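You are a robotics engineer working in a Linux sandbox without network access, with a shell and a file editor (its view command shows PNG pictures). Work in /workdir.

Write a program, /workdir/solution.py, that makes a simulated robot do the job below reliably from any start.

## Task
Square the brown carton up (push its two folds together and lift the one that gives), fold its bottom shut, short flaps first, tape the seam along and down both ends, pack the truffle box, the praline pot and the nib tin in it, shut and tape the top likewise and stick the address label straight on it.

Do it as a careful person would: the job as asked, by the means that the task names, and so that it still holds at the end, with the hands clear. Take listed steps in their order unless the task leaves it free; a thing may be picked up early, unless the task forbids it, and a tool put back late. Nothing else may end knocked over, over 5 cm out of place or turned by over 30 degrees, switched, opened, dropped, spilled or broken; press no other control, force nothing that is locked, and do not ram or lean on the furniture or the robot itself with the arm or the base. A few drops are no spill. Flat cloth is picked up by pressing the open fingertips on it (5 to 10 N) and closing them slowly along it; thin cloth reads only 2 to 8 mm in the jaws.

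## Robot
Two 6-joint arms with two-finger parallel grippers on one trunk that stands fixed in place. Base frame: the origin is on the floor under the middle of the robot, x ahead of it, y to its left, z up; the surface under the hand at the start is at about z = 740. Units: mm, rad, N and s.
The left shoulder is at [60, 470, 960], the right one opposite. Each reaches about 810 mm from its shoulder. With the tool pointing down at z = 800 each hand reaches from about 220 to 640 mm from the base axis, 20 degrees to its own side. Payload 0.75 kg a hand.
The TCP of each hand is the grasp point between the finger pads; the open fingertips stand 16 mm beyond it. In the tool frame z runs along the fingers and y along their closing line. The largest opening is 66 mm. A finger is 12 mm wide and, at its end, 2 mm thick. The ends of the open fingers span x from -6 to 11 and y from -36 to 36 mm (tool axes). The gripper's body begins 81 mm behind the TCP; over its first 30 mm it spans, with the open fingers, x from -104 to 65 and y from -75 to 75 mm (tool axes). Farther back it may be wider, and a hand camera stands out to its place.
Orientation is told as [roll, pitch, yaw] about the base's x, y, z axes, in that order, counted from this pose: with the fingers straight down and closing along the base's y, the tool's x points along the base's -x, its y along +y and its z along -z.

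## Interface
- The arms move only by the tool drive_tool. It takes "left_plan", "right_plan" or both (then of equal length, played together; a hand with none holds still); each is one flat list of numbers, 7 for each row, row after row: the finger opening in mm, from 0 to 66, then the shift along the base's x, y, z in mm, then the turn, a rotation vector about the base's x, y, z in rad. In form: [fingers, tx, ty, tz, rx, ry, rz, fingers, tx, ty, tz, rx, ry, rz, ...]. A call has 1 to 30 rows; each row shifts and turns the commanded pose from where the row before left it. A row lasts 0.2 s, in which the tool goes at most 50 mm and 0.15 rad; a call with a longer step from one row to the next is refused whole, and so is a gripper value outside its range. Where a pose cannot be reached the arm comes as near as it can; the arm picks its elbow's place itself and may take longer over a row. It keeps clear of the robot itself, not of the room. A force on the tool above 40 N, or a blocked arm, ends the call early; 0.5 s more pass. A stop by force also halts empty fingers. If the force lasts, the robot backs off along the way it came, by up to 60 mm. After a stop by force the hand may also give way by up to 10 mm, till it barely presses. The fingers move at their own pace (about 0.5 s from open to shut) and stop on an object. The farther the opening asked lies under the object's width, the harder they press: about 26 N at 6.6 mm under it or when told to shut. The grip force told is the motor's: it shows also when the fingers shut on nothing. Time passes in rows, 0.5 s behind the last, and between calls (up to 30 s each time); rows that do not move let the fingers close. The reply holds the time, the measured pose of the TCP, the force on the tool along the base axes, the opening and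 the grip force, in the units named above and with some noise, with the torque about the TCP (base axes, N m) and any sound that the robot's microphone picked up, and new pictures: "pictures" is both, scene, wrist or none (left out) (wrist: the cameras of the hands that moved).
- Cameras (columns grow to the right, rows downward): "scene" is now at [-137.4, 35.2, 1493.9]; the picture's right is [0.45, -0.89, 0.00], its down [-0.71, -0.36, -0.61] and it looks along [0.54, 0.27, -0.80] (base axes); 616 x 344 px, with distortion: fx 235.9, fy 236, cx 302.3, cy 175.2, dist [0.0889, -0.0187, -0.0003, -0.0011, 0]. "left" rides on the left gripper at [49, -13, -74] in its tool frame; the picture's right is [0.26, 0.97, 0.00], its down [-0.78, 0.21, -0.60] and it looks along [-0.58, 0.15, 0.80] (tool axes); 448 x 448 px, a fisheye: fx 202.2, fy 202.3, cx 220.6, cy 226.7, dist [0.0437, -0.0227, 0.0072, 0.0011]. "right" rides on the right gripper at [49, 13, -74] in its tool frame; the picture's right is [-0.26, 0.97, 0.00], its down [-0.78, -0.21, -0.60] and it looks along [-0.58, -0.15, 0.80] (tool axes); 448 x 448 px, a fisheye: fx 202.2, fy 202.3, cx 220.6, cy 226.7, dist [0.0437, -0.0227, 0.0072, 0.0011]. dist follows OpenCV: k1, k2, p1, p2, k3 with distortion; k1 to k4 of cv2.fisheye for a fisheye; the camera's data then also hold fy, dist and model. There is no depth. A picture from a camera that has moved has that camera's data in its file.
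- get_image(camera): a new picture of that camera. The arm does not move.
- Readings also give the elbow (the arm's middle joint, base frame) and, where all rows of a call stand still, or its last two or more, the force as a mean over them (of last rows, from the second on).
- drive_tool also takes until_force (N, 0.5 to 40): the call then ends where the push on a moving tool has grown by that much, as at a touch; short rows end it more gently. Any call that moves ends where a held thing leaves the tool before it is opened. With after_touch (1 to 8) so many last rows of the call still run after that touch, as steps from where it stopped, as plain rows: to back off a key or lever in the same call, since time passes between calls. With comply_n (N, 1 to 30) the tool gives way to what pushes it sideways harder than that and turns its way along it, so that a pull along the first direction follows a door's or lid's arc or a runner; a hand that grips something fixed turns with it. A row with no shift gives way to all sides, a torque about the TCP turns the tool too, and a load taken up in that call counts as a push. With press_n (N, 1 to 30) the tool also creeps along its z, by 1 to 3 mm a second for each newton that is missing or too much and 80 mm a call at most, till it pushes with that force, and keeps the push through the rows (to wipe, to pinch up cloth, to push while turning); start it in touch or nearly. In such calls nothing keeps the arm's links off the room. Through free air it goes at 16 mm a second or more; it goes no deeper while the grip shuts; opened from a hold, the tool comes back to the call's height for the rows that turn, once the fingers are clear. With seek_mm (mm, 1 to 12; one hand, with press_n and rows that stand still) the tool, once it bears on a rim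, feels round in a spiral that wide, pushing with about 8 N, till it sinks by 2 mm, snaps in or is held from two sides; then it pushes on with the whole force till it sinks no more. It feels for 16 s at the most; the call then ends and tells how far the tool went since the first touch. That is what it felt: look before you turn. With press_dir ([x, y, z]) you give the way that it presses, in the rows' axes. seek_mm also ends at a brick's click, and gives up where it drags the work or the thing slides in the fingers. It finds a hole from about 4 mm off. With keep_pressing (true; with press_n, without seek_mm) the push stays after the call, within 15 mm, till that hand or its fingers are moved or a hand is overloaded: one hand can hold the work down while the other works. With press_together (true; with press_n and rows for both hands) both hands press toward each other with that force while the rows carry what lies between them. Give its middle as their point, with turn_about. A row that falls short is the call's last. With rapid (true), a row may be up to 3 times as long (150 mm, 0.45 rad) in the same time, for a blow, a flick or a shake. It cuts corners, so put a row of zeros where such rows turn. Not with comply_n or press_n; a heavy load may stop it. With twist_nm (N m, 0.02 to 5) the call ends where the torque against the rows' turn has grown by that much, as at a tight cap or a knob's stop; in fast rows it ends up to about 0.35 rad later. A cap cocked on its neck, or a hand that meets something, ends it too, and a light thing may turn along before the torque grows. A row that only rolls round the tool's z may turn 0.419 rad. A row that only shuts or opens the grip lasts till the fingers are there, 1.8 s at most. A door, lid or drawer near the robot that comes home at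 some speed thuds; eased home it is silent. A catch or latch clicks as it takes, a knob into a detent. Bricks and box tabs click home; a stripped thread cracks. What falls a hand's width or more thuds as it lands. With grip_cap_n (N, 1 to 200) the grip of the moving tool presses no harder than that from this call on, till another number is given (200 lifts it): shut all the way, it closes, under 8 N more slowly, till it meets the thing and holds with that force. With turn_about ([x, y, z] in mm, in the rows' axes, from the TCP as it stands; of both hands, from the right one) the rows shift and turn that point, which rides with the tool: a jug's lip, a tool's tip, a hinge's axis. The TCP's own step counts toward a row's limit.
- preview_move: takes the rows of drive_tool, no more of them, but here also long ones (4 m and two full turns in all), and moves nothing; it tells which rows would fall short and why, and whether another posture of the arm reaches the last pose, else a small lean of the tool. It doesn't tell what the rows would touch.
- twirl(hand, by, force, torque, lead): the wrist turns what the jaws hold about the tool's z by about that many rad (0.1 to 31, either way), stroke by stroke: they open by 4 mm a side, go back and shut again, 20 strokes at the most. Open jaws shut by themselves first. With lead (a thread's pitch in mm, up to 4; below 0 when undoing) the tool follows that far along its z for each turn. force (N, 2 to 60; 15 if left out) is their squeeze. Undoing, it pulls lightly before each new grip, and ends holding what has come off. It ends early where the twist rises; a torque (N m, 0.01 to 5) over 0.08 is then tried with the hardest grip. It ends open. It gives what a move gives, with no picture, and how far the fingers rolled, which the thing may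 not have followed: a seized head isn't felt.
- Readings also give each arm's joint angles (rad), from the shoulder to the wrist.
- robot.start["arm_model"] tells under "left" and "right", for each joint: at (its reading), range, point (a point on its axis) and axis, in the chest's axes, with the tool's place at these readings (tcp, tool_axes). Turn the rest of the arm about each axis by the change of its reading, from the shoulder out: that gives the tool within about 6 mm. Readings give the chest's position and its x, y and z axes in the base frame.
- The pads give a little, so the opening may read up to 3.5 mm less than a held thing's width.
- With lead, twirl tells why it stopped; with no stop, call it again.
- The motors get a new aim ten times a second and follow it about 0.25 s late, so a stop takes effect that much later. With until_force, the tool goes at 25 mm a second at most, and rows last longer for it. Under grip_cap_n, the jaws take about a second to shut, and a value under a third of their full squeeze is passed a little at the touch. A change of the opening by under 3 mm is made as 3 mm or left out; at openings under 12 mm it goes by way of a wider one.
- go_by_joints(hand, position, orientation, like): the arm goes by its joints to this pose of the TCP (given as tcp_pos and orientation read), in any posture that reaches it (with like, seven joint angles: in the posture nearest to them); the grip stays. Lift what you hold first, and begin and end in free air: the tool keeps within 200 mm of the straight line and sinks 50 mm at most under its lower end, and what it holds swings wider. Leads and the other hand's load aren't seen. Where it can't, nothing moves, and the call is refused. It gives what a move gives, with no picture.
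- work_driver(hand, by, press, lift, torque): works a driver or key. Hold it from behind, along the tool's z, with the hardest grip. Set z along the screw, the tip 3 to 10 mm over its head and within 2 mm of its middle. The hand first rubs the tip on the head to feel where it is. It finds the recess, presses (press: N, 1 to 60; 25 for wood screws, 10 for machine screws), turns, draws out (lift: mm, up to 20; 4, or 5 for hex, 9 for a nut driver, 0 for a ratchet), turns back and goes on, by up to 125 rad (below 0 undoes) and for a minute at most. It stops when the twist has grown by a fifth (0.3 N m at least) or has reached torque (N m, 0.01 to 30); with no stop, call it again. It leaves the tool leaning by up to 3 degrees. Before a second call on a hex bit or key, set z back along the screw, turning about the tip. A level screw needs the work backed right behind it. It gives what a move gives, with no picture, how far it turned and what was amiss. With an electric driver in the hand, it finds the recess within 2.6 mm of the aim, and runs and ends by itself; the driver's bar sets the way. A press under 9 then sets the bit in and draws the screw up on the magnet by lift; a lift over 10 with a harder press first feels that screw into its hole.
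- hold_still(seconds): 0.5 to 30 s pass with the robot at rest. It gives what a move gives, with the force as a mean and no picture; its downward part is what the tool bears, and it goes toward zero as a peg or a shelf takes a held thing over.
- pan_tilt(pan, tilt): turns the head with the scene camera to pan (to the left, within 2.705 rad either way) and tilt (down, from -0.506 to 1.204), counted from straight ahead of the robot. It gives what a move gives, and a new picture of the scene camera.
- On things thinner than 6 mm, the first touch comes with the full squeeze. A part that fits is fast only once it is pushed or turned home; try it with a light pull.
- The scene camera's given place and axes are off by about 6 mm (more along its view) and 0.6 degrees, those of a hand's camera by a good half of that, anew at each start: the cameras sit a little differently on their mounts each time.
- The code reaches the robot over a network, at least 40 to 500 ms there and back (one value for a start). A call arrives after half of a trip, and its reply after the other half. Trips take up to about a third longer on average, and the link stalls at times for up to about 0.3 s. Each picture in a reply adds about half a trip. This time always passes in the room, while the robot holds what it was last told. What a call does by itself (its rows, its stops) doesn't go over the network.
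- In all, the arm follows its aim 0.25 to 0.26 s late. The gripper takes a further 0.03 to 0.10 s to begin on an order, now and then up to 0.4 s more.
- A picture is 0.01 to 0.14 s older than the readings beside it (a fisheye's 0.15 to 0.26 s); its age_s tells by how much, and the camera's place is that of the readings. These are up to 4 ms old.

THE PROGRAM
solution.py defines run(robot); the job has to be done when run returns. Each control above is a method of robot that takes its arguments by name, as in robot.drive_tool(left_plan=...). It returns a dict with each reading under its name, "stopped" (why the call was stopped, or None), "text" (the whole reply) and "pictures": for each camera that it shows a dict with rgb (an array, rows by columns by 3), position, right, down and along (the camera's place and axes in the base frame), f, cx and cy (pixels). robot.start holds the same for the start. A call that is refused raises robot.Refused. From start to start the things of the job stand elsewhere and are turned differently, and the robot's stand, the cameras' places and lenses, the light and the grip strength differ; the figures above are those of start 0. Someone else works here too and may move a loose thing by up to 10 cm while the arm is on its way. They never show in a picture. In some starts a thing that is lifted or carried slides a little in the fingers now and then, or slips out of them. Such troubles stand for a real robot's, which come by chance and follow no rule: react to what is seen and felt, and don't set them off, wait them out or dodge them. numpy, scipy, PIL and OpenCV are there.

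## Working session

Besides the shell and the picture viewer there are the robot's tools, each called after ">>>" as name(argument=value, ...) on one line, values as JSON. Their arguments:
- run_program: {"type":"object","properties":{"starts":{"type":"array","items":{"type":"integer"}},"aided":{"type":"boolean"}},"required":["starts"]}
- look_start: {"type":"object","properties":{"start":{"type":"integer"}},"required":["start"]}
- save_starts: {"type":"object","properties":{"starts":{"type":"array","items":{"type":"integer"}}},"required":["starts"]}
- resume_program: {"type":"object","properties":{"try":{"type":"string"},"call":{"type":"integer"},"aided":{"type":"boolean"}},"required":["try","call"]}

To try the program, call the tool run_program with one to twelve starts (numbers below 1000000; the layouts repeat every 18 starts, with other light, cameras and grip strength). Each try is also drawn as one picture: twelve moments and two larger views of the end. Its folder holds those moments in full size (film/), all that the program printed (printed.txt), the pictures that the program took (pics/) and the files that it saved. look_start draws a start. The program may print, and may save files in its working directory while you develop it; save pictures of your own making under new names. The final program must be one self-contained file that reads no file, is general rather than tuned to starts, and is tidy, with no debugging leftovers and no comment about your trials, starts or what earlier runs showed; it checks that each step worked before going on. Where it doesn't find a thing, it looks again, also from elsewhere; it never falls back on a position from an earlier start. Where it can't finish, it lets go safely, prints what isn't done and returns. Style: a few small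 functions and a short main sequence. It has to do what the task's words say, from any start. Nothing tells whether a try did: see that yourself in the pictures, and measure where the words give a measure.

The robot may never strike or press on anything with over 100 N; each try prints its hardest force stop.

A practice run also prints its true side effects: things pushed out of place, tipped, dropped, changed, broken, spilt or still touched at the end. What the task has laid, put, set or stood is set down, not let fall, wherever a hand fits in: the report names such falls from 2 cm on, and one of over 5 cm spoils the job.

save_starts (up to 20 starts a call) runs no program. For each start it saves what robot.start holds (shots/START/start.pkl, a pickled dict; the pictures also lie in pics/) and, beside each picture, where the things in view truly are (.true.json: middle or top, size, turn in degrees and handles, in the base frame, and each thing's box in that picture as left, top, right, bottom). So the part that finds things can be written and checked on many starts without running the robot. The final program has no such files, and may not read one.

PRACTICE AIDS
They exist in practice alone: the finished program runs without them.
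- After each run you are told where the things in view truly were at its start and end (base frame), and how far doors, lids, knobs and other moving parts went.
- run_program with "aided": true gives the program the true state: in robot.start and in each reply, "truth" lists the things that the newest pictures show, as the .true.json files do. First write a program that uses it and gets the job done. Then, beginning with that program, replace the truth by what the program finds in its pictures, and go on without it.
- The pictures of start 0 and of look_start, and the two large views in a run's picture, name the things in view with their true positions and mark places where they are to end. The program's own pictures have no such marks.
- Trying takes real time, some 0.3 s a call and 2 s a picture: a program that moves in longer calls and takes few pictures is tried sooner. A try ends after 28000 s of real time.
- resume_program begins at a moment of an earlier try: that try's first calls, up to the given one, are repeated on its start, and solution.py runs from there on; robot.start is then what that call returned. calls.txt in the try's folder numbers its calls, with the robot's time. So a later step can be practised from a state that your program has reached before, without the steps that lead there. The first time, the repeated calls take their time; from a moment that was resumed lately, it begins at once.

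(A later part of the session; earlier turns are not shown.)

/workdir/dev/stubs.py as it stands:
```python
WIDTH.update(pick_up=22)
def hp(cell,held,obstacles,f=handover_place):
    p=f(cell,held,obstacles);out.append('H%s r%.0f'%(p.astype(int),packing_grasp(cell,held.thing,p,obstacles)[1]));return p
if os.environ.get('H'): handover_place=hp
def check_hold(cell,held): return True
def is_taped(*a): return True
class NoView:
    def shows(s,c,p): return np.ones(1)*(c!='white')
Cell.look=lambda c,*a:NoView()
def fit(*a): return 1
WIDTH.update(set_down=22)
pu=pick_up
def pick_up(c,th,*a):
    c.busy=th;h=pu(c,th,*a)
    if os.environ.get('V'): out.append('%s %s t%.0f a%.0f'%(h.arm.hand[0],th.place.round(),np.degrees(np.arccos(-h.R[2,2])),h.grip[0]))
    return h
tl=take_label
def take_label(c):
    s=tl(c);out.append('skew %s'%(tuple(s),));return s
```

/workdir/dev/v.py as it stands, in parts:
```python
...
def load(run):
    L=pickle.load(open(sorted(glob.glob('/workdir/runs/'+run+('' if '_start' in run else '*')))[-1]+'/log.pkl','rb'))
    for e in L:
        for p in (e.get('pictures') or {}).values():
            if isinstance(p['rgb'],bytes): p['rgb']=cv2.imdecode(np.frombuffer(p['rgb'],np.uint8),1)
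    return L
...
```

View /tmp/m.png

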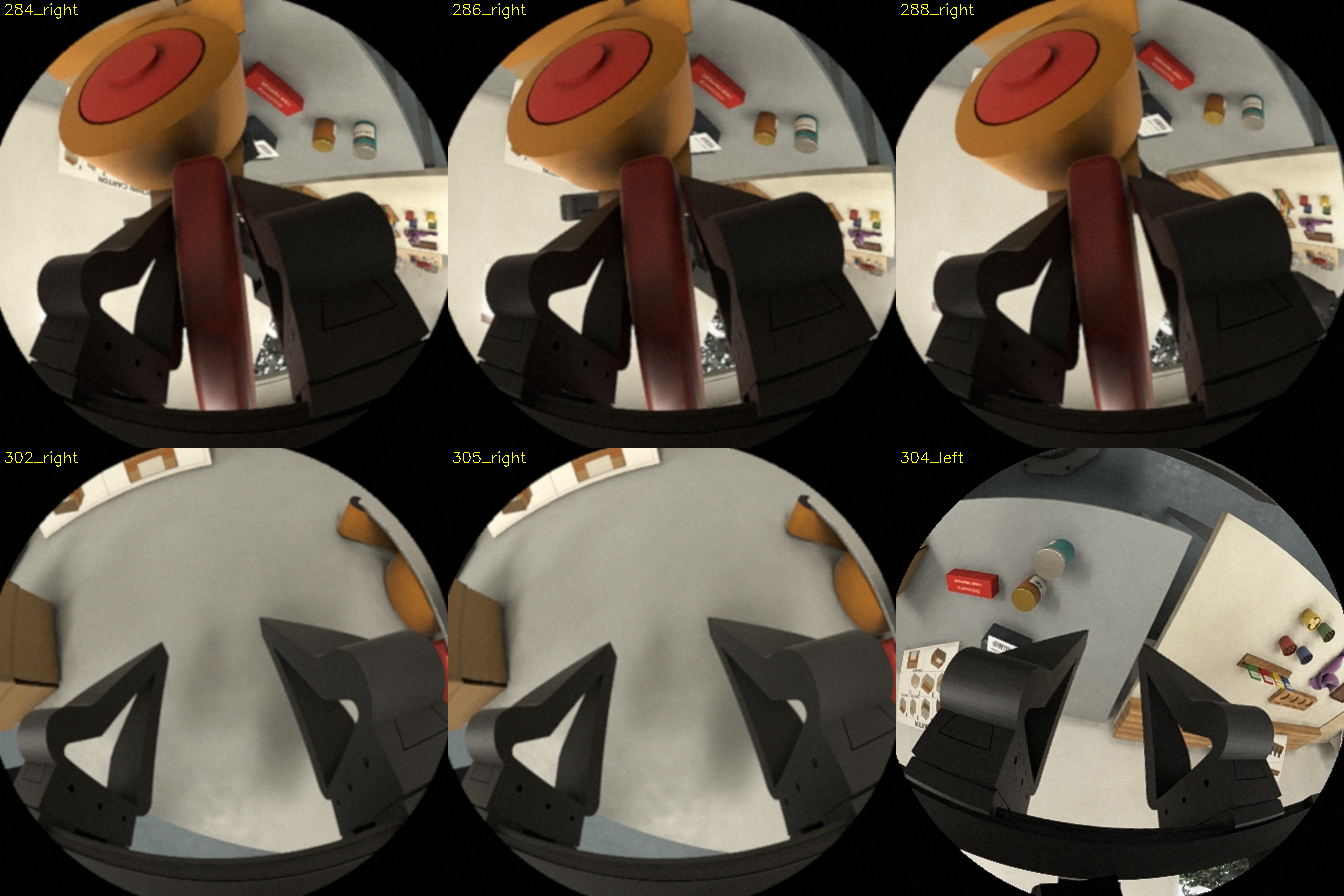

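View /tmp/m2.png

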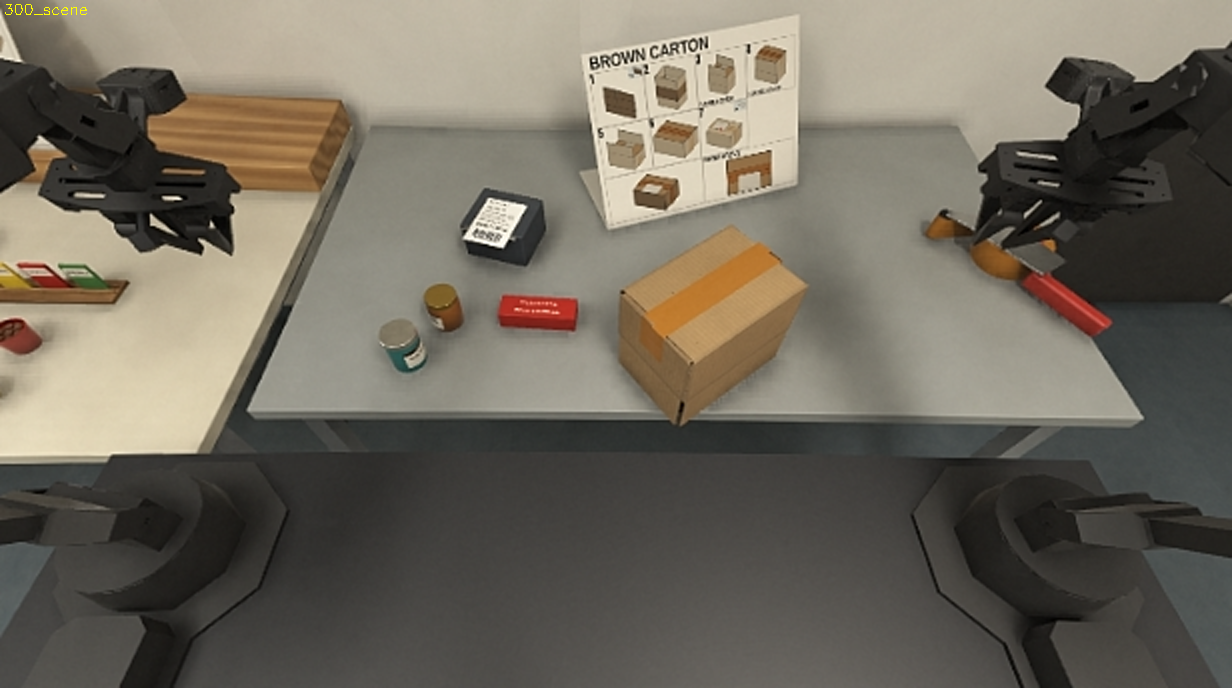

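```bash
cd /workdir; grep -l "left the tool" runs/*/printed.txt | tr '\n' ' '; echo; grep -h "left the tool" runs/*/printed.txt | cut -c1-140 | sort | uniq -c; cat dev/harness.py; cat dev/build.py
```

```text
runs/081_start25/printed.txt runs/081_start31/printed.txt runs/085_start34/printed.txt runs/087_start38/printed.txt runs/087_start43/printed.txt runs/090_start46/printed.txt runs/090_start57/printed.txt runs/090_start58/printed.txt runs/093_start114/printed.txt runs/093_start115/printed.txt 
      1 Trouble with packing the nib tin: stopped in row 12 (right hand): the held thing left the tool; the commanded pose is now the measured one.
      1 Trouble with packing the praline pot: stopped in row 4 (right hand): the held thing left the tool; the commanded pose is now the measured on
      1 Trouble with packing the praline pot: stopped in row 8 (left hand): the held thing left the tool; the commanded pose is now the measured one
      2 Trouble with packing the praline pot: stopped in row 9 (left hand): the held thing left the tool; the commanded pose is now the measured one
      1 Trouble with packing the truffle box: stopped in row 11 (right hand): the held thing left the tool; the commanded pose is now the measured o
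      1 Trouble with packing the truffle box: stopped in row 12 (left hand): the held thing left the tool; the commanded pose is now the measured on
      1 Trouble with taping the bottom: stopped in row 1 (right hand): the held thing left the tool; the commanded pose is now the measured one.
      1 Trouble with taping the bottom: stopped in row 6 (right hand): the held thing left the tool; the commanded pose is now the measured one.
      1 Trouble with taping the top: stopped in row 24 (right hand): the held thing left the tool; the commanded pose is now the measured one.
      1 Trouble with taping the top: stopped in row 6 (right hand): the held thing left the tool; the commanded pose is now the measured one.


# ================= DEV HARNESS
import pickle,sys,traceback,base64,zlib,time
np.set_printoptions(precision=1,suppress=True,linewidth=200)
LOGF=open('log.txt','w');LOG=[]
def say(*a): print(*a,file=LOGF,flush=True)
def I(v): return str(np.round(v).astype(int).tolist()).replace(' ','')
def where():
    f=sys._getframe(2);o=[]
    while f:
        if f.f_code.co_name not in('play','move','both','shift','grip','look','call','run','<listcomp>','wait','<module>','track2','run0') and f.f_globals is globals(): o.append(f.f_code.co_name)
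        f=f.f_back
    return '<'.join(o[:2])
def flapline(T):
    return ' '.join('%s=%.0f'%(''.join(w[0] for w in n.split()[2:]),t['now']) for n,t in sorted(T.items()) if 'now' in t and abs(t['now'])>2.5 and 'back wall' not in n and 'right wall' not in n)
def truecarton(T):
    T={n[13:]:t for n,t in T.items() if n.startswith('brown carton')}
    th=[T[n+' wall']['now'] if n!='back' else 180-T['back wall']['now'] for n in('left','right','back') if n+' wall' in T]
    th=rad(np.mean(th)) if th else np.pi/2;d=vec(-np.cos(th),np.sin(th),0);m=vec(d[1],-d[0],0);P=[];Q=[]
    for n,c in {'left':110*X+2*m,'right':-110*X-2*m,'front':-75*d-2*Y,'back':75*d+2*Y}.items():
        for e,w in((-1,' bottom flap'),(1,' top flap')):
            if n+w in T: P.append(c+Z*e*(44 if n in HANDS else 48));Q.append(T[n+w]['pivot'])
        w=n+' wall' if n!='front' else ''
        if w in T: P.append(c);Q.append(T[w]['centre'])
    if len(P)<4: return None
    P,Q=np.array(P),np.array(Q);R=Rotation.align_vectors(Q-Q.mean(0),P-P.mean(0))[0].as_matrix();p=Q.mean(0)-R@P.mean(0)
    return vec(p[0],p[1],heading(R[:,0]),np.degrees(th)),p,R
def trueplace(T,thing):
    if thing.name=='carton': t=truecarton(T);return t and (t[0],t[1][2])
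    t=T.get({'tape gun':'red tape gun'}.get(thing.name,thing.name))
    return t and (vec(*t['centre'][:2],t['yaw']+90*(thing.name=='address label')),t['centre'][2])
class Spy:
    def __init__(s,robot): s.r=robot;s.start=robot.start;s.Refused=robot.Refused;s.n=N0;s.T={};s.cell=None;s.now={}
    def __getattr__(s,name):
        def call(**k):
            w=where()
            if FILM and name=='drive_tool' and any(f in w for f in FILM): k['pictures']='both'
            s.n+=1;r=getattr(s.r,name)(**k);e=dict(r,n=s.n,tag=w,call=name);LOG.append(e);c=s.cell
            s.now={t['name']:t for t in r.get('truth') or []} or s.now;s.T.update(s.now)
            if name=='get_image': e['of']={k:v for k,v in c.reply.items() if k not in('pictures','truth')};e['state']=snapshot(c)
            for l in r['text'].split('\n'):
                if l and not l.startswith(('left_','right_','time_s','chest','head pan','stops so','left joints','right joints','pictures')) and name!='get_image': say('   >>',l[:200])
            if name=='drive_tool':
                o=''
                for a in c.arms:
                    if a.hand+'_plan' in k:
                        p,R=true_pose(a.hand,joint_reading(r,a.hand),a.calibration)
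                        o+=' %s%s e%s F%s w%.1f'%(a.hand[0].upper(),I(p),I(p-a.goal.p),I(r[a.hand+'_ft_force']),r[a.hand+'_width'])
                t=truecarton(s.now) if k.get('pictures') else None
                say(s.n,w+o,'| '+flapline(s.now)+' '+I([*t[0],t[1][2]]) if t else '')
            return r
        return call
def snapshot(c):
    keep=lambda o,*no:{k:v for k,v in o.__dict__.items() if k not in no}
    return pickle.dumps({'cal':c.calibrations,'things':[keep(t,'patches','parts','bulk','colour','size','round') for t in(c.carton,*c.others)],'arms':[keep(a,'cell','holding') for a in c.arms],
        'holding':[getattr(a.holding,'name',None) for a in c.arms],'cell':keep(c,'robot','reply','left','right','arms','calibrations','carton','gun','label','goods'),'names':[t.name for t in(c.carton,*c.others)]})
def restore(c,blob):
    d=pickle.loads(blob);T={t.name:t for t in(c.carton,*c.others)};c.calibrations=d['cal'];c.__dict__.update(d['cell'])
    for n,v in zip(d['names'],d['things']): T[n].__dict__.update({k:x for k,x in v.items() if k not in('colour','size','round')})
    c.goods=[g for g in c.goods if g.name in d['names']]
    for a,v,h in zip(c.arms,d['arms'],d['holding']): a.__dict__.update(v if norm(v['aim']-a.q)<.1 else {'calibration':v['calibration']});a.holding=T.get(h)
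fit0=fit
def fit(views,thing,flaps=()):
    q=fit0(views,thing,flaps);t=trueplace(SPY.now,thing)
    if sys._getframe(1).f_code.co_name=='<dictcomp>' or sys._getframe(1).f_locals.get('thing',thing) is not thing: return q
    e='' if not t else 'err %s z%.0f'%(np.round(np.r_[(thing.place-t[0])[:2],wrap((thing.place-t[0])[2:],180)*(thing.spread[2:]>0)],1),t[1])
    say('  %d fit'%SPY.n,views.name[0],thing.name,I(thing.place),'q',I(q*100),e,*(['flaps',I([thing.flaps[f,UPPER][0] for f in flaps]),flapline(SPY.now)] if flaps else []));return q
def roller_truth(gun):
    t=SPY.now.get('red tape gun')
    if not t or 'handles' not in t: return ''
    C=vec(*t['centre']);d=unit(C-t['handles'][0]);w=gun.at(Z)-gun.at(0*Z);w=unit(w-d*(d@w));G=np.c_[d,np.cross(w,d),w]@turn(-Z*rad(10.3))
    return 'vs truth '+I((gun.at(GUN_ROLLER)-C-G@(GUN_ROLLER*FLAT))@SPY.cell.carton.pose[1])
def adjust(views,thing,unknowns,reaches,f=adjust):
    q=f(views,thing,unknowns,reaches)
    if isinstance(thing,Held):
        c=SPY.cell;t=SPY.now.get(thing.thing.name)
        say('      held',I(q*100),'slip',I(thing.slip*[57,57,57,1,1,1]),*(['roller',I((thing.at(GUN_ROLLER)-c.carton.top())@c.carton.pose[1]),roller_truth(thing)] if thing.thing is c.gun else
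            ['vs truth',I(thing.at(Z*thing.thing.size[2]/2)-t['centre']),'tilt',t['tilt']] if t else []))
    return q
if 'is_taped' in globals():
    def is_taped(view,carton,spots,f=is_taped):
        m=np.array(spots);m=grid(m[:1,0],range(-5,-70,-5)) if m[0,1] else grid(range(-105,106,15),[0])
        rgb=sample(view.rgb,view.project(np.array([[carton.top(a,far,up) for far in(0,-42,42)] for a,up in m])));w=np.log(rgb[...,0]/rgb[...,2])
        say('    tape',view.name,I(100*(w[:,0]-w[:,1:].min(1))));return f(view,carton,spots)
run0=run;cell0=Cell.__init__
def init(c,robot):
    cell0(c,robot);robot.cell=c
    if STATE: restore(c,zlib.decompress(base64.b64decode(STATE)))
Cell.__init__=init
def spied(i,step):
    def go(cell):
        if not any(e.get('step')==i for e in LOG): pickle.dump((SPY.n,snapshot(cell)),open('state%d.pkl'%i,'wb'))
        LOG.append({'step':i});say('== step',i,STEPS0[i][0],'call',SPY.n,'cpu %.0f'%time.process_time())
        try: step(cell)
        except Exception: say(''.join(traceback.format_exc().splitlines(True)[-7:]));raise
    return go
STEPS0=list(STEPS);STEPS[:]=[(n,spied(i,f)) for i,(n,f) in enumerate(STEPS0)][FIRST:LAST+1]
def run(robot):
    global SPY
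    SPY=Spy(robot)
    try:
        run0(SPY)
        if LAST+1<len(STEPS0): pickle.dump((SPY.n,snapshot(SPY.cell)),open('state%d.pkl'%(LAST+1),'wb'))
    except Exception: say('ABORT',traceback.format_exc()[-300:]);print('abort')
    say('== end call',SPY.n,'cpu %.0f'%time.process_time())
    for e in LOG:
        for p in (e.get('pictures') or {}).values(): p['rgb']=cv2.imencode('.png',p['rgb'])[1].tobytes()
    pickle.dump(LOG,open('log.pkl','wb'))
# build.py final | build.py FIRST LAST [run] [film,tags] : writes solution.py
import os,sys,glob,pickle,base64,zlib
src='\n\n\n'.join(open(f).read().strip() for f in sorted(glob.glob('/workdir/fin/[0-9]*.py')))+'\n'
a=sys.argv[1:]
if a[0]!='final':
    n0,state=0,''
    if len(a)>2 and a[2]!='-':
        run,_,at=a[2].partition('@');d=sorted(glob.glob('/workdir/runs/'+run+'*'))[-1]
        n0,blob=(int(at),[e['state'] for e in pickle.load(open(d+'/log.pkl','rb')) if e.get('n')==int(at)+1][0]) if at else pickle.load(open(d+'/state%s.pkl'%a[0],'rb'));state=base64.b64encode(zlib.compress(blob)).decode()
        print('resume',d.split('/')[-1],'call',n0)
    src+='\nFIRST,LAST,N0,FILM,STATE=%s,%s,%d,%r,%r\n'%(a[0],a[1],n0,a[3].split(',') if len(a)>3 else [],state)+open('/workdir/dev/harness.py').read()+(open(os.environ['X']).read() if 'X' in os.environ else '')
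open('/workdir/solution.py','w').write(src)
```

```bash
cd /workdir; cat dev/dry2.py; cat dev/gunend.py; cat /tmp/d.sh; cat dev/sum.sh
```

```text
# dry2.py [layouts] : runs the final modules against an ideal robot; prints the tightest margins per step. env OFF=seed for joint offsets
exec(open('/workdir/dev/v.py').read())
import traceback,warnings;warnings.simplefilter('ignore')
LAY=pickle.load(open('/workdir/dev/layouts.pkl','rb'));START=pickle.load(open('/workdir/shots/0/start.pkl','rb'))
def setq(c,a,q):
    p,R=forward(a.hand,q);c.reply[a.hand+'_tcp_pos']=p;c.reply[a.hand+'_orientation']=Rotation.from_matrix(R@DOWN.T).as_euler('xyz');c.reply[a.hand+'_joint angles']=np.insert(q,2,0)
def tag():
    f=sys._getframe(2)
    while f.f_code.co_name in('play','move','both','shift','grip','travel','park','roll','carry','come_to','push_long_flaps','hold_down'): f=f.f_back
    return '%s:%d'%(f.f_code.co_name,f.f_lineno)
def limb(a,q):
    P=chain(a.hand,q+a.calibration[6:12])[0];return np.linspace(P[2],P[4],7)
def note(k,v,t):
    if v<W.get(k,(1e9,))[0]: W[k]=(v,t)
def play(c,tracks,hold,trim,**o):
    t=tag();N[0]+=1+len(next(iter(tracks.values())))//30;N[1]+=len(next(iter(tracks.values())))+hold+2.5
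    for i in range(len(next(iter(tracks.values())))):
        for a,tr in tracks.items():
            q,w,push=tr[i];h=a.hand[0].upper();note(h+'jump',-abs(q-a.aim).max()*100+25,t);a.row(q,w,push,a.bias);p,R=a.goal[:2];wr=p-R[:,2]*200;sp=norm(wr-shoulder(a.hand))
            note(h+'lim',100*margin(q),t+'q%d'%(1+np.argmin(np.minimum(q-LOWEST,HIGHEST-q))));note(h+'q5',100*q[4]-10,t);note(h+'reach',min(603-sp,sp-160),t);note(h+'deck',max(wr[0]-205,wr[2]-860),t)
            H=a.points(Aim(p,R,w))
            for th in c.others:
                if not(th is getattr(c,'busy',0) and step not in(turn_over,fold_top)) and not(th is c.label and step is stick_label): note(h+th.name.split()[-1],distance(th,H),t)
            if step in(pack_next,stick_label) and 'set_down' not in t and 'lay_label' not in t: note(h+'carton',distance(c.carton,H),t)
        if i%2==0:
            A,B=[a.points(a.goal._replace(opening=a.opening)) for a in c.arms];LA,LB=[limb(a,a.aim) for a in c.arms];d=lambda u,v:norm(u[:,None]-v,axis=2).min()
            note('arms',min(d(A,B)-15,d(A,LB)-40,d(LA,B)-40,d(LA,LB)-70),t)
    for a in tracks: setq(c,a,a.aim);c.reply[a.hand+'_width']=a.opening if a.opening>0 else WIDTH.get(t.split(':')[0],3)
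EDGE=[269,271,321,286,234,329,241,281,274,231,229,294,281,239,274,234,284,274]
WIDTH={};SKIP=set()
d0=drag_into_place
def drag_into_place(c): d0(c);c.dragged=c.carton.place[:3].copy()
Cell.play=play;Cell.track=lambda c,*a,**k:0;Cell.wait=lambda *a:0;Cell.look=lambda c,*a:[0]*len(a)
def find(c,th,*a): th.place[:3]=[v for n,v in LAY[k].items() if n.endswith(th.name.split()[-1])][0]
Cell.find=find
class Fake:
    Refused=ZeroDivisionError
    def __getattr__(s,n): return lambda **k:0
if os.path.exists('/workdir/dev/stubs.py'): exec(open('/workdir/dev/stubs.py').read())
for k in [int(x) for x in sys.argv[1:]] or range(18):
    f=Fake();f.start=dict(START);c=Cell(f);out=[];N=[0,0]
    if os.environ.get('OFF'):
        for a in c.arms: a.calibration[6:12]=np.random.default_rng([k,int(os.environ['OFF']),HANDS[a.hand]+1]).normal(size=6)*ARM_SPREAD[6:12]
    for i,(name,step) in enumerate(STEPS):
        if step is calibrate:
            c.edge=EDGE[k]+float(os.environ.get('E',5))
            for th in c.others: c.find(th)
            continue
        if os.environ.get('SKIP') and 1<i<int(os.environ['SKIP']):
            if i>6 and c.goods: c.goods.pop()
            if i>9: c.carton.fold(WALLS,90)
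            c.carton.place[:]=391,-164,124,90;c.carton.standing=True
            for w in WALLS: c.carton.flaps[w,LOWER][0]=90
            continue
        if i>int(os.environ.get('L',99)): break
        W={}
        try: step(c)
        except Exception: out.append(traceback.format_exc()[-400:]);break
        if step is square_up and os.environ.get('V'): out.append(str(c.dragged))
        if i>=int(os.environ.get('F',0)): out+=['%s=%.0f(%s)'%(n,v,t) for n,(v,t) in W.items() if v<float(os.environ.get('M',8))]
    print(k,*out,'| calls %d t %.0f'%(N[0],N[1]*.2) if os.environ.get('V') else '')
exec(open('dev/v.py').read())
for pat in sys.argv[1:]:
  for d in sorted(glob.glob('runs/'+pat+'*')):
    L=pickle.load(open(d+'/log.pkl','rb'));G=[];step=0
    for e in L:
        if 'step' in e: step=e['step'];continue
        for t in e.get('truth') or []:
            if t['name']=='red tape gun' and abs(t['centre'][2]-769)<1.5 and t['tilt']<3:
                g=(*t['centre'][:2],t['yaw'])
                if not G or norm(vec(*g)-G[-1][1])>4: G.append((step,vec(*g)))
    print(os.path.basename(d),G[0][1],*['s%d%s'%(s,(g-G[0][1]).astype(int)) for s,g in G[1:]])
cd /workdir; (timeout 280 python3 dev/dry2.py 0 2 5 9 > /tmp/a & OFF=1 timeout 280 python3 dev/dry2.py 1 4 11 15 >/tmp/b; wait); cat /tmp/a /tmp/b | sed -E 's/[LR]jump=[-0-9]*\([a-z_:0-9]*\)//g' | cut -c1-330
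#!/bin/bash
# sum.sh run : troubles, moved things, tape legs and label per start
for d in /workdir/runs/$1*; do echo "-- $(basename $d) $(grep -c . $d/log.txt) $(tail -1 $d/log.txt)"; grep -E "^Trouble|^Not done|abort" $d/printed.txt | cut -c1-130
awk '/^== step/{s=$3} /fit .* err/&&s>1&&!/ q 0 /{x=$0; sub(/.*err \[ */,"",x); split(x,a,/[] ]+/); if (a[1]*a[1]+a[2]*a[2]>225) {sub(/^ */,""); print "  off s" s, $0}} />> /&&!/rip|snap/&&!((s==4||s==10)&&/the held/){print "  s" s, substr($0,1,110)} /held/&&!/roller/{q=$2; gsub(/[][]/,"",q); if ($NF>4) print "  s" s, $0}' $d/log.txt | grep -v 'held thing left the tool; the comm.*XX' | awk '{k=$1 $2} c[k]++<3' | cut -c1-120
grep "   tape [lr]" $d/log.txt | awk '{gsub(/[][]/,"",$3); n=split($3,a,","); k=0; for(i=1;i<=n;i++){if(a[i]>20)k=i; else break}; printf " %s%d", substr($2,1,1), k*5} END{print ""}'; grep "fit s address label" $d/log.txt | tail -1; done
```

```bash
cd /workdir; for f in $(grep -l "taping.*left the tool" runs/*/printed.txt); do d=$(dirname $f); echo "== $d"; cat $f | cut -c1-110; [ -f $d/log.txt ] && awk '/^== step/{s=$3} (s==5||s==11)&&/>> .*left the tool/{for(i=3;i>0;i--)print b[(NR-i)%5]; print; n=7; next} n>0{print; n--} {b[NR%5]=$0}' $d/log.txt | cut -c1-150; done
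```

```text
== runs/085_start34
Trouble with packing the truffle box: stopped in row 11 (right hand): the held thing left the tool; the comman
Trouble with taping the top: stopped in row 6 (right hand): the held thing left the tool; the commanded pose i
516 pick_up<take_gun R[464,-549,793] e[1,1,0] F[-1,2,3] w49.7 
517 pick_up<take_gun R[460,-549,762] e[-3,1,-3] F[-3,2,4] w49.7 
518 pick_up<take_gun R[462,-551,763] e[-1,0,-2] F[-1,-1,0] w21.8 
   >> stopped in row 6 (right hand): the held thing left the tool; the commanded pose is now the measured one
519 take_gun<tape_seam R[467,-550,816] e[4,0,-9] F[-1,0,0] w0.0 
    ~~~~~~~~~^^^^^^^^^^^^^^^^^^^^^^^^^^^^^^^^^^^^^^^^^^^^^^^^^^^^^^^^^^^^^^^^^^^^^^^^^^
  File "solution.py", line 717, in play
    require(let_go, self.reply["stopped"] or "a pose is out of reach")
    ~~~~~~~^^^^^^^^^^^^^^^^^^^^^^^^^^^^^^^^^^^^^^^^^^^^^^^^^^^^^^^^^^^
  File "solution.py", line 25, in require
    raise Trouble(complaint)
== runs/087_start43
Trouble with taping the top: stopped in row 24 (right hand): the held thing left the tool; the commanded pose 
570 run_tape<tape_seam L[411,-67,893] e[0,0,-6] F[4,-3,-5] w0.0 
571 travel<park L[319,430,1067] e[-1,0,7] F[5,0,3] w0.0 
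   >> heard: thud
   >> stopped in row 24 (right hand): the held thing left the tool; the commanded pose is now the measured one
572 travel<set_down R[484,-515,927] e[24,6,85] F[-2,1,1] w0.0 
    ~~~~~~~~~~~~~~^^^^^^^^^^^^^^^^^^^^^^^^^^^^^^^^^^^^^^^^^^^^^^^^^^^^^^^^^^^^^^^^^^^^^^^^^
  File "solution.py", line 728, in play
    require(let_go, self.reply["stopped"] or "a pose is out of reach")
    ~~~~~~~^^^^^^^^^^^^^^^^^^^^^^^^^^^^^^^^^^^^^^^^^^^^^^^^^^^^^^^^^^^
  File "solution.py", line 25, in require
    raise Trouble(complaint)
== runs/090_start46
Trouble with taping the bottom: stopped in row 6 (right hand): the held thing left the tool; the commanded pos
181 hold_down<tape_seam L[380,-143,930] e[1,1,2] F[1,-1,16] w65.7 
  182 fit s carton [391,-160,125,92] q 100 err [ 0.2  1.8 -0.4  4. ] z864
   >> heard: thud
   >> stopped in row 6 (right hand): the held thing left the tool; the commanded pose is now the measured one
183 travel<run_tape R[445,-546,999] e[-138,-107,-73] F[-1,0,1] w0.0 
    ~~~~~~~~~~~~~~^^^^^^^^^^^^^^^^^^^^^^^^^^^^^^^^^^^^^^^^^^^^^^^^^^^^^^^^^^^^^^^^^^^^^^^^^
  File "solution.py", line 728, in play
    require(let_go, self.reply["stopped"] or "a pose is out of reach")
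    ~~~~~~~^^^^^^^^^^^^^^^^^^^^^^^^^^^^^^^^^^^^^^^^^^^^^^^^^^^^^^^^^^^
  File "solution.py", line 25, in require
    raise Trouble(complaint)
== runs/093_start115
Trouble with taping the bottom: stopped in row 1 (right hand): the held thing left the tool; the commanded pos
Trouble with taping the bottom: the tape gun is not to be seen as it should be.
Trouble with taping the bottom: the tape gun is not to be seen as it should be.
Trouble with taping the bottom: the tape gun is not to be seen as it should be.
Not done: taping the bottom, turning it over, packing the truffle box, packing the praline pot, packing the ni
```

```bash
cd /workdir; cat dev/stubs.py; cat dev/v.py; cat fin/1_kin.py; python3 - <<'E'
import pickle
L=pickle.load(open('dev/layouts.pkl','rb'))
for k in range(18): print(k,{n.split()[-1]:[round(x) for x in v] for n,v in L[k].items()})
E
```

```text
WIDTH.update(pick_up=22)
def hp(cell,held,obstacles,f=handover_place):
    p=f(cell,held,obstacles);out.append('H%s r%.0f'%(p.astype(int),packing_grasp(cell,held.thing,p,obstacles)[1]));return p
if os.environ.get('H'): handover_place=hp
def check_hold(cell,held): return True
def is_taped(*a): return True
class NoView:
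    def shows(s,c,p): return np.ones(1)*(c!='white')
Cell.look=lambda c,*a:NoView()
def fit(*a): return 1
WIDTH.update(set_down=22)
pu=pick_up
def pick_up(c,th,*a):
    c.busy=th;h=pu(c,th,*a)
    if os.environ.get('V'): out.append('%s %s t%.0f a%.0f'%(h.arm.hand[0],th.place.round(),np.degrees(np.arccos(-h.R[2,2])),h.grip[0]))
    return h
tl=take_label
def take_label(c):
    s=tl(c);out.append('skew %s'%(tuple(s),));return s
# offline access to the final modules
import glob,pickle,sys,os,time
for f in sorted(glob.glob('/workdir/fin/[0-9]*.py')): exec(compile(open(f).read(),f,'exec'))
np.set_printoptions(precision=2,suppress=True,linewidth=180)
def load(run):
    L=pickle.load(open(sorted(glob.glob('/workdir/runs/'+run+('' if '_start' in run else '*')))[-1]+'/log.pkl','rb'))
    for e in L:
        for p in (e.get('pictures') or {}).values():
            if isinstance(p['rgb'],bytes): p['rgb']=cv2.imdecode(np.frombuffer(p['rgb'],np.uint8),1)
    return L
def truths(L):
    T={}
    for r in L:
        for t in r.get('truth') or []: T[t['name']]=t
    return T
def newcal(): return {n:np.zeros(17) for n in('left','right','scene')}
def draw(view,thing,reach=3,k=2):
    im=cv2.resize(view.picture['rgb'][:,:,::-1],None,fx=k,fy=k,interpolation=cv2.INTER_CUBIC);S=thing.solids();m,n=outline(view,S)
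    for u in view.project(between(np.vstack(S),m)): cv2.circle(im,tuple(np.int32((u+.5)*k)),1,(255,0,0),-1)
    for u in match(view,thing,reach)[1]: cv2.circle(im,tuple(np.int32((u+.5)*k)),1,(0,255,0),-1)
    return im
def mont(ims,n=3,S=440,f='/tmp/m.png'):
    ims=[cv2.resize(i,(S,int(S*ims[0].shape[0]/ims[0].shape[1])),interpolation=cv2.INTER_AREA) for i in ims]
    while len(ims)%n: ims.append(ims[0]*0)
    cv2.imwrite(f,np.vstack([np.hstack(ims[i:i+n]) for i in range(0,len(ims),n)]))

def flatview(run):
    L=load(run);T=truths(L);t=T['brown carton left wall'];b=T['brown carton back wall']
    yaw=np.mean([heading(vec(*T['brown carton %s top flap'%n]['handles'][0])-T['brown carton %s bottom flap'%n]['pivot'])+90 for n in('left','back','front')])
    c=(vec(*t['centre'])+b['centre'])/2-level(yaw)*17.5
    C=Carton();C.place[:3]=c[0],c[1],yaw;cal=newcal()
    V=[View(n,p,r['of'],cal[n]) for r in L if 'of' in r for n,p in r['pictures'].items()]
    S=[View('scene',r['pictures']['scene'],r,cal['scene']) for r in L[1:] if 'scene' in (r.get('pictures') or {})]
    return C,cal,V,S
def shot(s):
    import json
    r=pickle.load(open('/workdir/shots/%d/start.pkl'%s,'rb'));T={}
    for f in glob.glob('/workdir/shots/%d/pics/*.true.json'%s):
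        d=json.load(open(f))
        for t in (d if isinstance(d,list) else d['things']): T[t['name']]=t
    return r,T
def cellat(e):
    class F: start=e['of']
    c=Cell(F());d=pickle.loads(e['state']);T={t.name:t for t in(c.carton,*c.others)};c.calibrations=d['cal']
    for n,v in zip(d['names'],d['things']): T[n].__dict__.update(v)
    for a,v in zip(c.arms,d['arms']): a.__dict__.update(v)
    n,p=next(iter(e['pictures'].items()));return c,View(n,p,e['of'],c.calibrations[n])
def shots(run,*ns):
    return [cellat(e) for e in load(run) if e.get('call')=='get_image' and (not ns or e['n'] in ns)]
def dots(v,P,k=2,im=None,col=(255,0,0)):
    if im is None: im=cv2.resize(v.picture['rgb'][:,:,::-1],None,fx=k,fy=k,interpolation=cv2.INTER_CUBIC)
    for u in v.project(np.array(P)): cv2.circle(im,tuple(np.int32((u+.5)*k)),2,col,-1)
    return im
def crop(im,u,r=200):
    u=np.clip(np.int32(u),r,np.array(im.shape[1::-1])-r);return im[u[1]-r:u[1]+r,u[0]-r:u[0]+r]
"""Sets up, packs, tapes and labels a shipping carton with two arms. Units: mm, N; angles as noted."""
from collections import namedtuple
from contextlib import suppress
from copy import copy, deepcopy
from functools import cache

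import cv2
import numpy as np
from scipy.ndimage import map_coordinates
from scipy.spatial.transform import Rotation

X, Y, Z = np.eye(3)
FLAT = X + Y
TABLE = 740.0
HANDS = {"left": -1, "right": 1}
rad, norm = np.radians, np.linalg.norm


class Trouble(Exception):
    """A step did not come out as it should."""


def require(condition, complaint):
    if not condition:
        raise Trouble(complaint)


# ---------------------------------------------------------------- geometry

def vec(*values):
    return np.array(values, float)


def unit(v):
    return v / norm(v, axis=-1, keepdims=True)


def grid(*axes):
    return np.stack(np.meshgrid(*axes, indexing="ij"), -1).reshape(-1, len(axes)).astype(float)


def turn(rotvec):
    return cv2.Rodrigues(np.array(rotvec, float))[0]


def rotvec(R):
    return Rotation.from_matrix(R).as_rotvec()


def wrap(angle, period=2 * np.pi):
    return (angle + period / 2) % period - period / 2


def level(azimuth):
    return vec(np.cos(rad(azimuth)), np.sin(rad(azimuth)), 0)


def heading(v):
    return np.degrees(np.arctan2(v[1], v[0]))


def yawed(azimuth):
    return turn(Z * rad(azimuth))


def frame(z, y):
    return np.c_[np.cross(y, z), y, z]


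DOWN = frame(-Z, Y)


def lean(azimuth, tilt, roll=0):
    """Fingers down, tipped towards an azimuth (degrees); at roll 0 they close along a level line."""
    return yawed(azimuth) @ turn(-Y * rad(tilt)) @ DOWN @ yawed(roll)


# ---------------------------------------------------------------- arm model

UPPER_ARM, BEND, FOREARM, HAND = 305.9, 0.1961, 300.0, 200.0
LOWEST = vec(-3.054, -1.815, 0.25, -3.054, -1.832, -3.054)
HIGHEST = vec(3.054, 1.2217, 2.9, 3.054, 2.199, 3.054)


def shoulder(hand):
    return vec(60, -470 * HANDS[hand], 960)


def chain(hand, q):
    """Points on the six joint axes and the TCP, the axes, and the tool's orientation."""
    side = HANDS[hand]
    waist = turn(Z * side * q[0])
    forearm = waist @ turn(Y * (q[1] + q[2]))
    rolled = forearm @ turn(Z * side * q[3])
    R = rolled @ turn(Y * q[4]) @ turn(Z * side * q[5])
    base = shoulder(hand)
    elbow = base + waist @ turn(Y * (q[1] + BEND))[:, 2] * UPPER_ARM
    wrist = elbow + forearm[:, 2] * FOREARM
    axes = [Z * side, waist[:, 1], waist[:, 1], forearm[:, 2] * side, rolled[:, 1], R[:, 2] * side]
    return np.array([base, base, elbow, elbow, wrist, wrist, wrist + R[:, 2] * HAND]), np.array(axes), R


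def forward(hand, q):
    points, _, R = chain(hand, q)
    return points[-1], R


def inverse(hand, p, R, near=None):
    """Joint angles for a pose: the wrist posture nearest to `near`, else the one bent forwards."""
    side, reach = HANDS[hand], p - R[:, 2] * HAND - shoulder(hand)
    waist, d = np.arctan2(reach[1], reach[0]), np.clip(norm(reach), 20, UPPER_ARM + FOREARM - 0.01)
    lift = np.arccos(reach[2] / norm(reach)) - np.arccos((UPPER_ARM ** 2 + d * d - FOREARM ** 2) / (2 * UPPER_ARM * d)) - BEND
    elbow = np.pi - np.arccos((UPPER_ARM ** 2 + FOREARM ** 2 - d * d) / (2 * UPPER_ARM * FOREARM)) + BEND
    M = (turn(Z * waist) @ turn(Y * (lift + elbow))).T @ R
    q = vec(side * waist, lift, elbow, side * np.arctan2(M[1, 2], M[0, 2]), np.arccos(np.clip(M[2, 2], -1, 1)),
            side * np.arctan2(M[2, 1], -M[2, 0]))
    if near is None:
        return q
    flipped = q * vec(1, 1, 1, 1, -1, 1) + vec(0, 0, 0, np.pi, 0, np.pi)
    return min((near + wrap(option - near) for option in (q, flipped)), key=lambda option: abs(option - near).sum())


def margin(q):
    return np.minimum(q - LOWEST, HIGHEST - q).min()


def torques(hand, q, force, point):
    """Joint torques (N m) of a force at a point given in the tool's axes."""
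    points, axes, R = chain(hand, q)
    return (np.cross(axes, points[-1] + R @ point - points[:-1]) @ force) / 1000


def sag(q):
    """How far each joint's reading comes to rest from its command under the arm's own weight."""
    upper, fore = np.sin(q[1] + BEND), np.sin(q[1] + q[2])
    hand = np.sin(q[4]) * np.cos(q[3]) * np.cos(q[1] + q[2]) + np.cos(q[4]) * fore
    return vec(0, upper + 17.5 * fore + 1.2 * hand, 10.2 * fore + 10 * hand, -9 * np.sin(q[4]) * np.sin(q[3]) * fore, 0, 0) / 1000


# A calibration holds the camera's turn and shift on its mount, the joints' offsets, and the shoulder's shift and tilt.
CAMERA_SPREAD = vec(*[0.008] * 3, *[4] * 3, *[0] * 11)
ARM_SPREAD = vec(*[0.005] * 3, *[2.5] * 3, 0.02, 0.01, 0.01, 0.05, 0.05, 0.05, 5, 5, 3, 0.005, 0.005)


def true_pose(hand, q, calibration):
    (p, R), tilt = forward(hand, q + calibration[6:12]), turn([*calibration[15:], 0])
    return shoulder(hand) + calibration[12:15] + tilt @ (p - shoulder(hand)), tilt @ R


def joints_for(hand, p, R, calibration, near=None):
    tilt, offsets = turn([*calibration[15:], 0]), calibration[6:12]
    p = shoulder(hand) + (p - shoulder(hand) - calibration[12:15]) @ tilt
    return inverse(hand, p, tilt.T @ R, None if near is None else near + offsets) - offsets


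def tool_pose(reply, hand):
    return vec(*reply[hand + "_tcp_pos"]), Rotation.from_euler("xyz", reply[hand + "_orientation"]).as_matrix() @ DOWN


def joint_reading(reply, hand):
    return inverse(hand, *tool_pose(reply, hand), np.delete(vec(*reply[hand + "_joint angles"]), 2))


0 {'carton': [480, -130, 90], 'box': [578, 88, 3], 'pot': [405, 134, 6], 'tin': [380, 346, 5], 'label': [615, 200, 0], 'gun': [508, -465, 11]}
1 {'carton': [480, -130, 90], 'box': [495, 131, 169], 'pot': [369, 118, -7], 'tin': [342, 278, -19], 'label': [615, 200, 0], 'gun': [505, -464, 10]}
2 {'carton': [512, -187, 91], 'box': [585, 83, -62], 'pot': [472, 274, 31], 'tin': [414, 148, 168], 'label': [616, 263, -32], 'gun': [566, -441, 18]}
3 {'carton': [464, -162, 111], 'box': [464, 281, 29], 'pot': [399, 171, 175], 'tin': [342, 308, 168], 'label': [641, 169, 29], 'gun': [624, -480, 0]}
4 {'carton': [384, -223, 102], 'box': [473, 243, -52], 'pot': [446, 106, 103], 'tin': [310, 284, -172], 'label': [591, 36, 26], 'gun': [502, -454, 17]}
5 {'carton': [507, -128, 90], 'box': [505, 219, 112], 'pot': [396, 134, 70], 'tin': [405, 275, -57], 'label': [680, 173, 36], 'gun': [629, -464, -5]}
6 {'carton': [425, -179, 114], 'box': [475, 250, 8], 'pot': [395, 113, 51], 'tin': [267, 304, -92], 'label': [569, 57, 23], 'gun': [555, -440, 8]}
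7 {'carton': [455, -180, 84], 'box': [474, 111, -94], 'pot': [470, 268, -172], 'tin': [387, 317, 5], 'label': [638, 195, -16], 'gun': [491, -495, 23]}
8 {'carton': [490, -181, 79], 'box': [490, 204, -55], 'pot': [381, 294, -32], 'tin': [379, 129, 10], 'label': [634, 168, 9], 'gun': [484, -482, 2]}
9 {'carton': [490, -141, 98], 'box': [342, 144, -13], 'pot': [603, 88, 32], 'tin': [338, 292, 52], 'label': [477, 260, 4], 'gun': [449, -514, -10]}
10 {'carton': [430, -180, 90], 'box': [444, 230, 160], 'pot': [481, 63, 4], 'tin': [381, 107, -17], 'label': [565, 150, 0], 'gun': [457, -510, 10]}
11 {'carton': [450, -144, 80], 'box': [507, 217, -117], 'pot': [444, 95, 75], 'tin': [348, 224, -139], 'label': [615, 150, 0], 'gun': [509, -514, 9]}
12 {'carton': [432, -110, 87], 'box': [446, 242, 88], 'pot': [361, 165, -37], 'tin': [335, 306, -50], 'label': [615, 200, 0], 'gun': [507, -471, 10]}
13 {'carton': [389, -107, 65], 'box': [370, 202, 4], 'pot': [352, 289, 96], 'tin': [491, 276, 103], 'label': [620, 119, -15], 'gun': [503, -452, 17]}
14 {'carton': [501, -212, 74], 'box': [400, 187, 78], 'pot': [458, 61, -46], 'tin': [616, 263, 177], 'label': [637, 104, 20], 'gun': [484, -525, 8]}
15 {'carton': [430, -180, 90], 'box': [485, 156, 97], 'pot': [336, 164, -71], 'tin': [350, 289, 134], 'label': [565, 150, 0], 'gun': [457, -509, 10]}
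16 {'carton': [480, -130, 90], 'box': [491, 250, -16], 'pot': [433, 100, 143], 'tin': [419, 339, 61], 'label': [615, 200, 0], 'gun': [509, -468, 10]}
17 {'carton': [480, -130, 90], 'box': [383, 289, -99], 'pot': [325, 136, 30], 'tin': [563, 90, 97], 'label': [615, 200, 0], 'gun': [507, -465, 10]}
```

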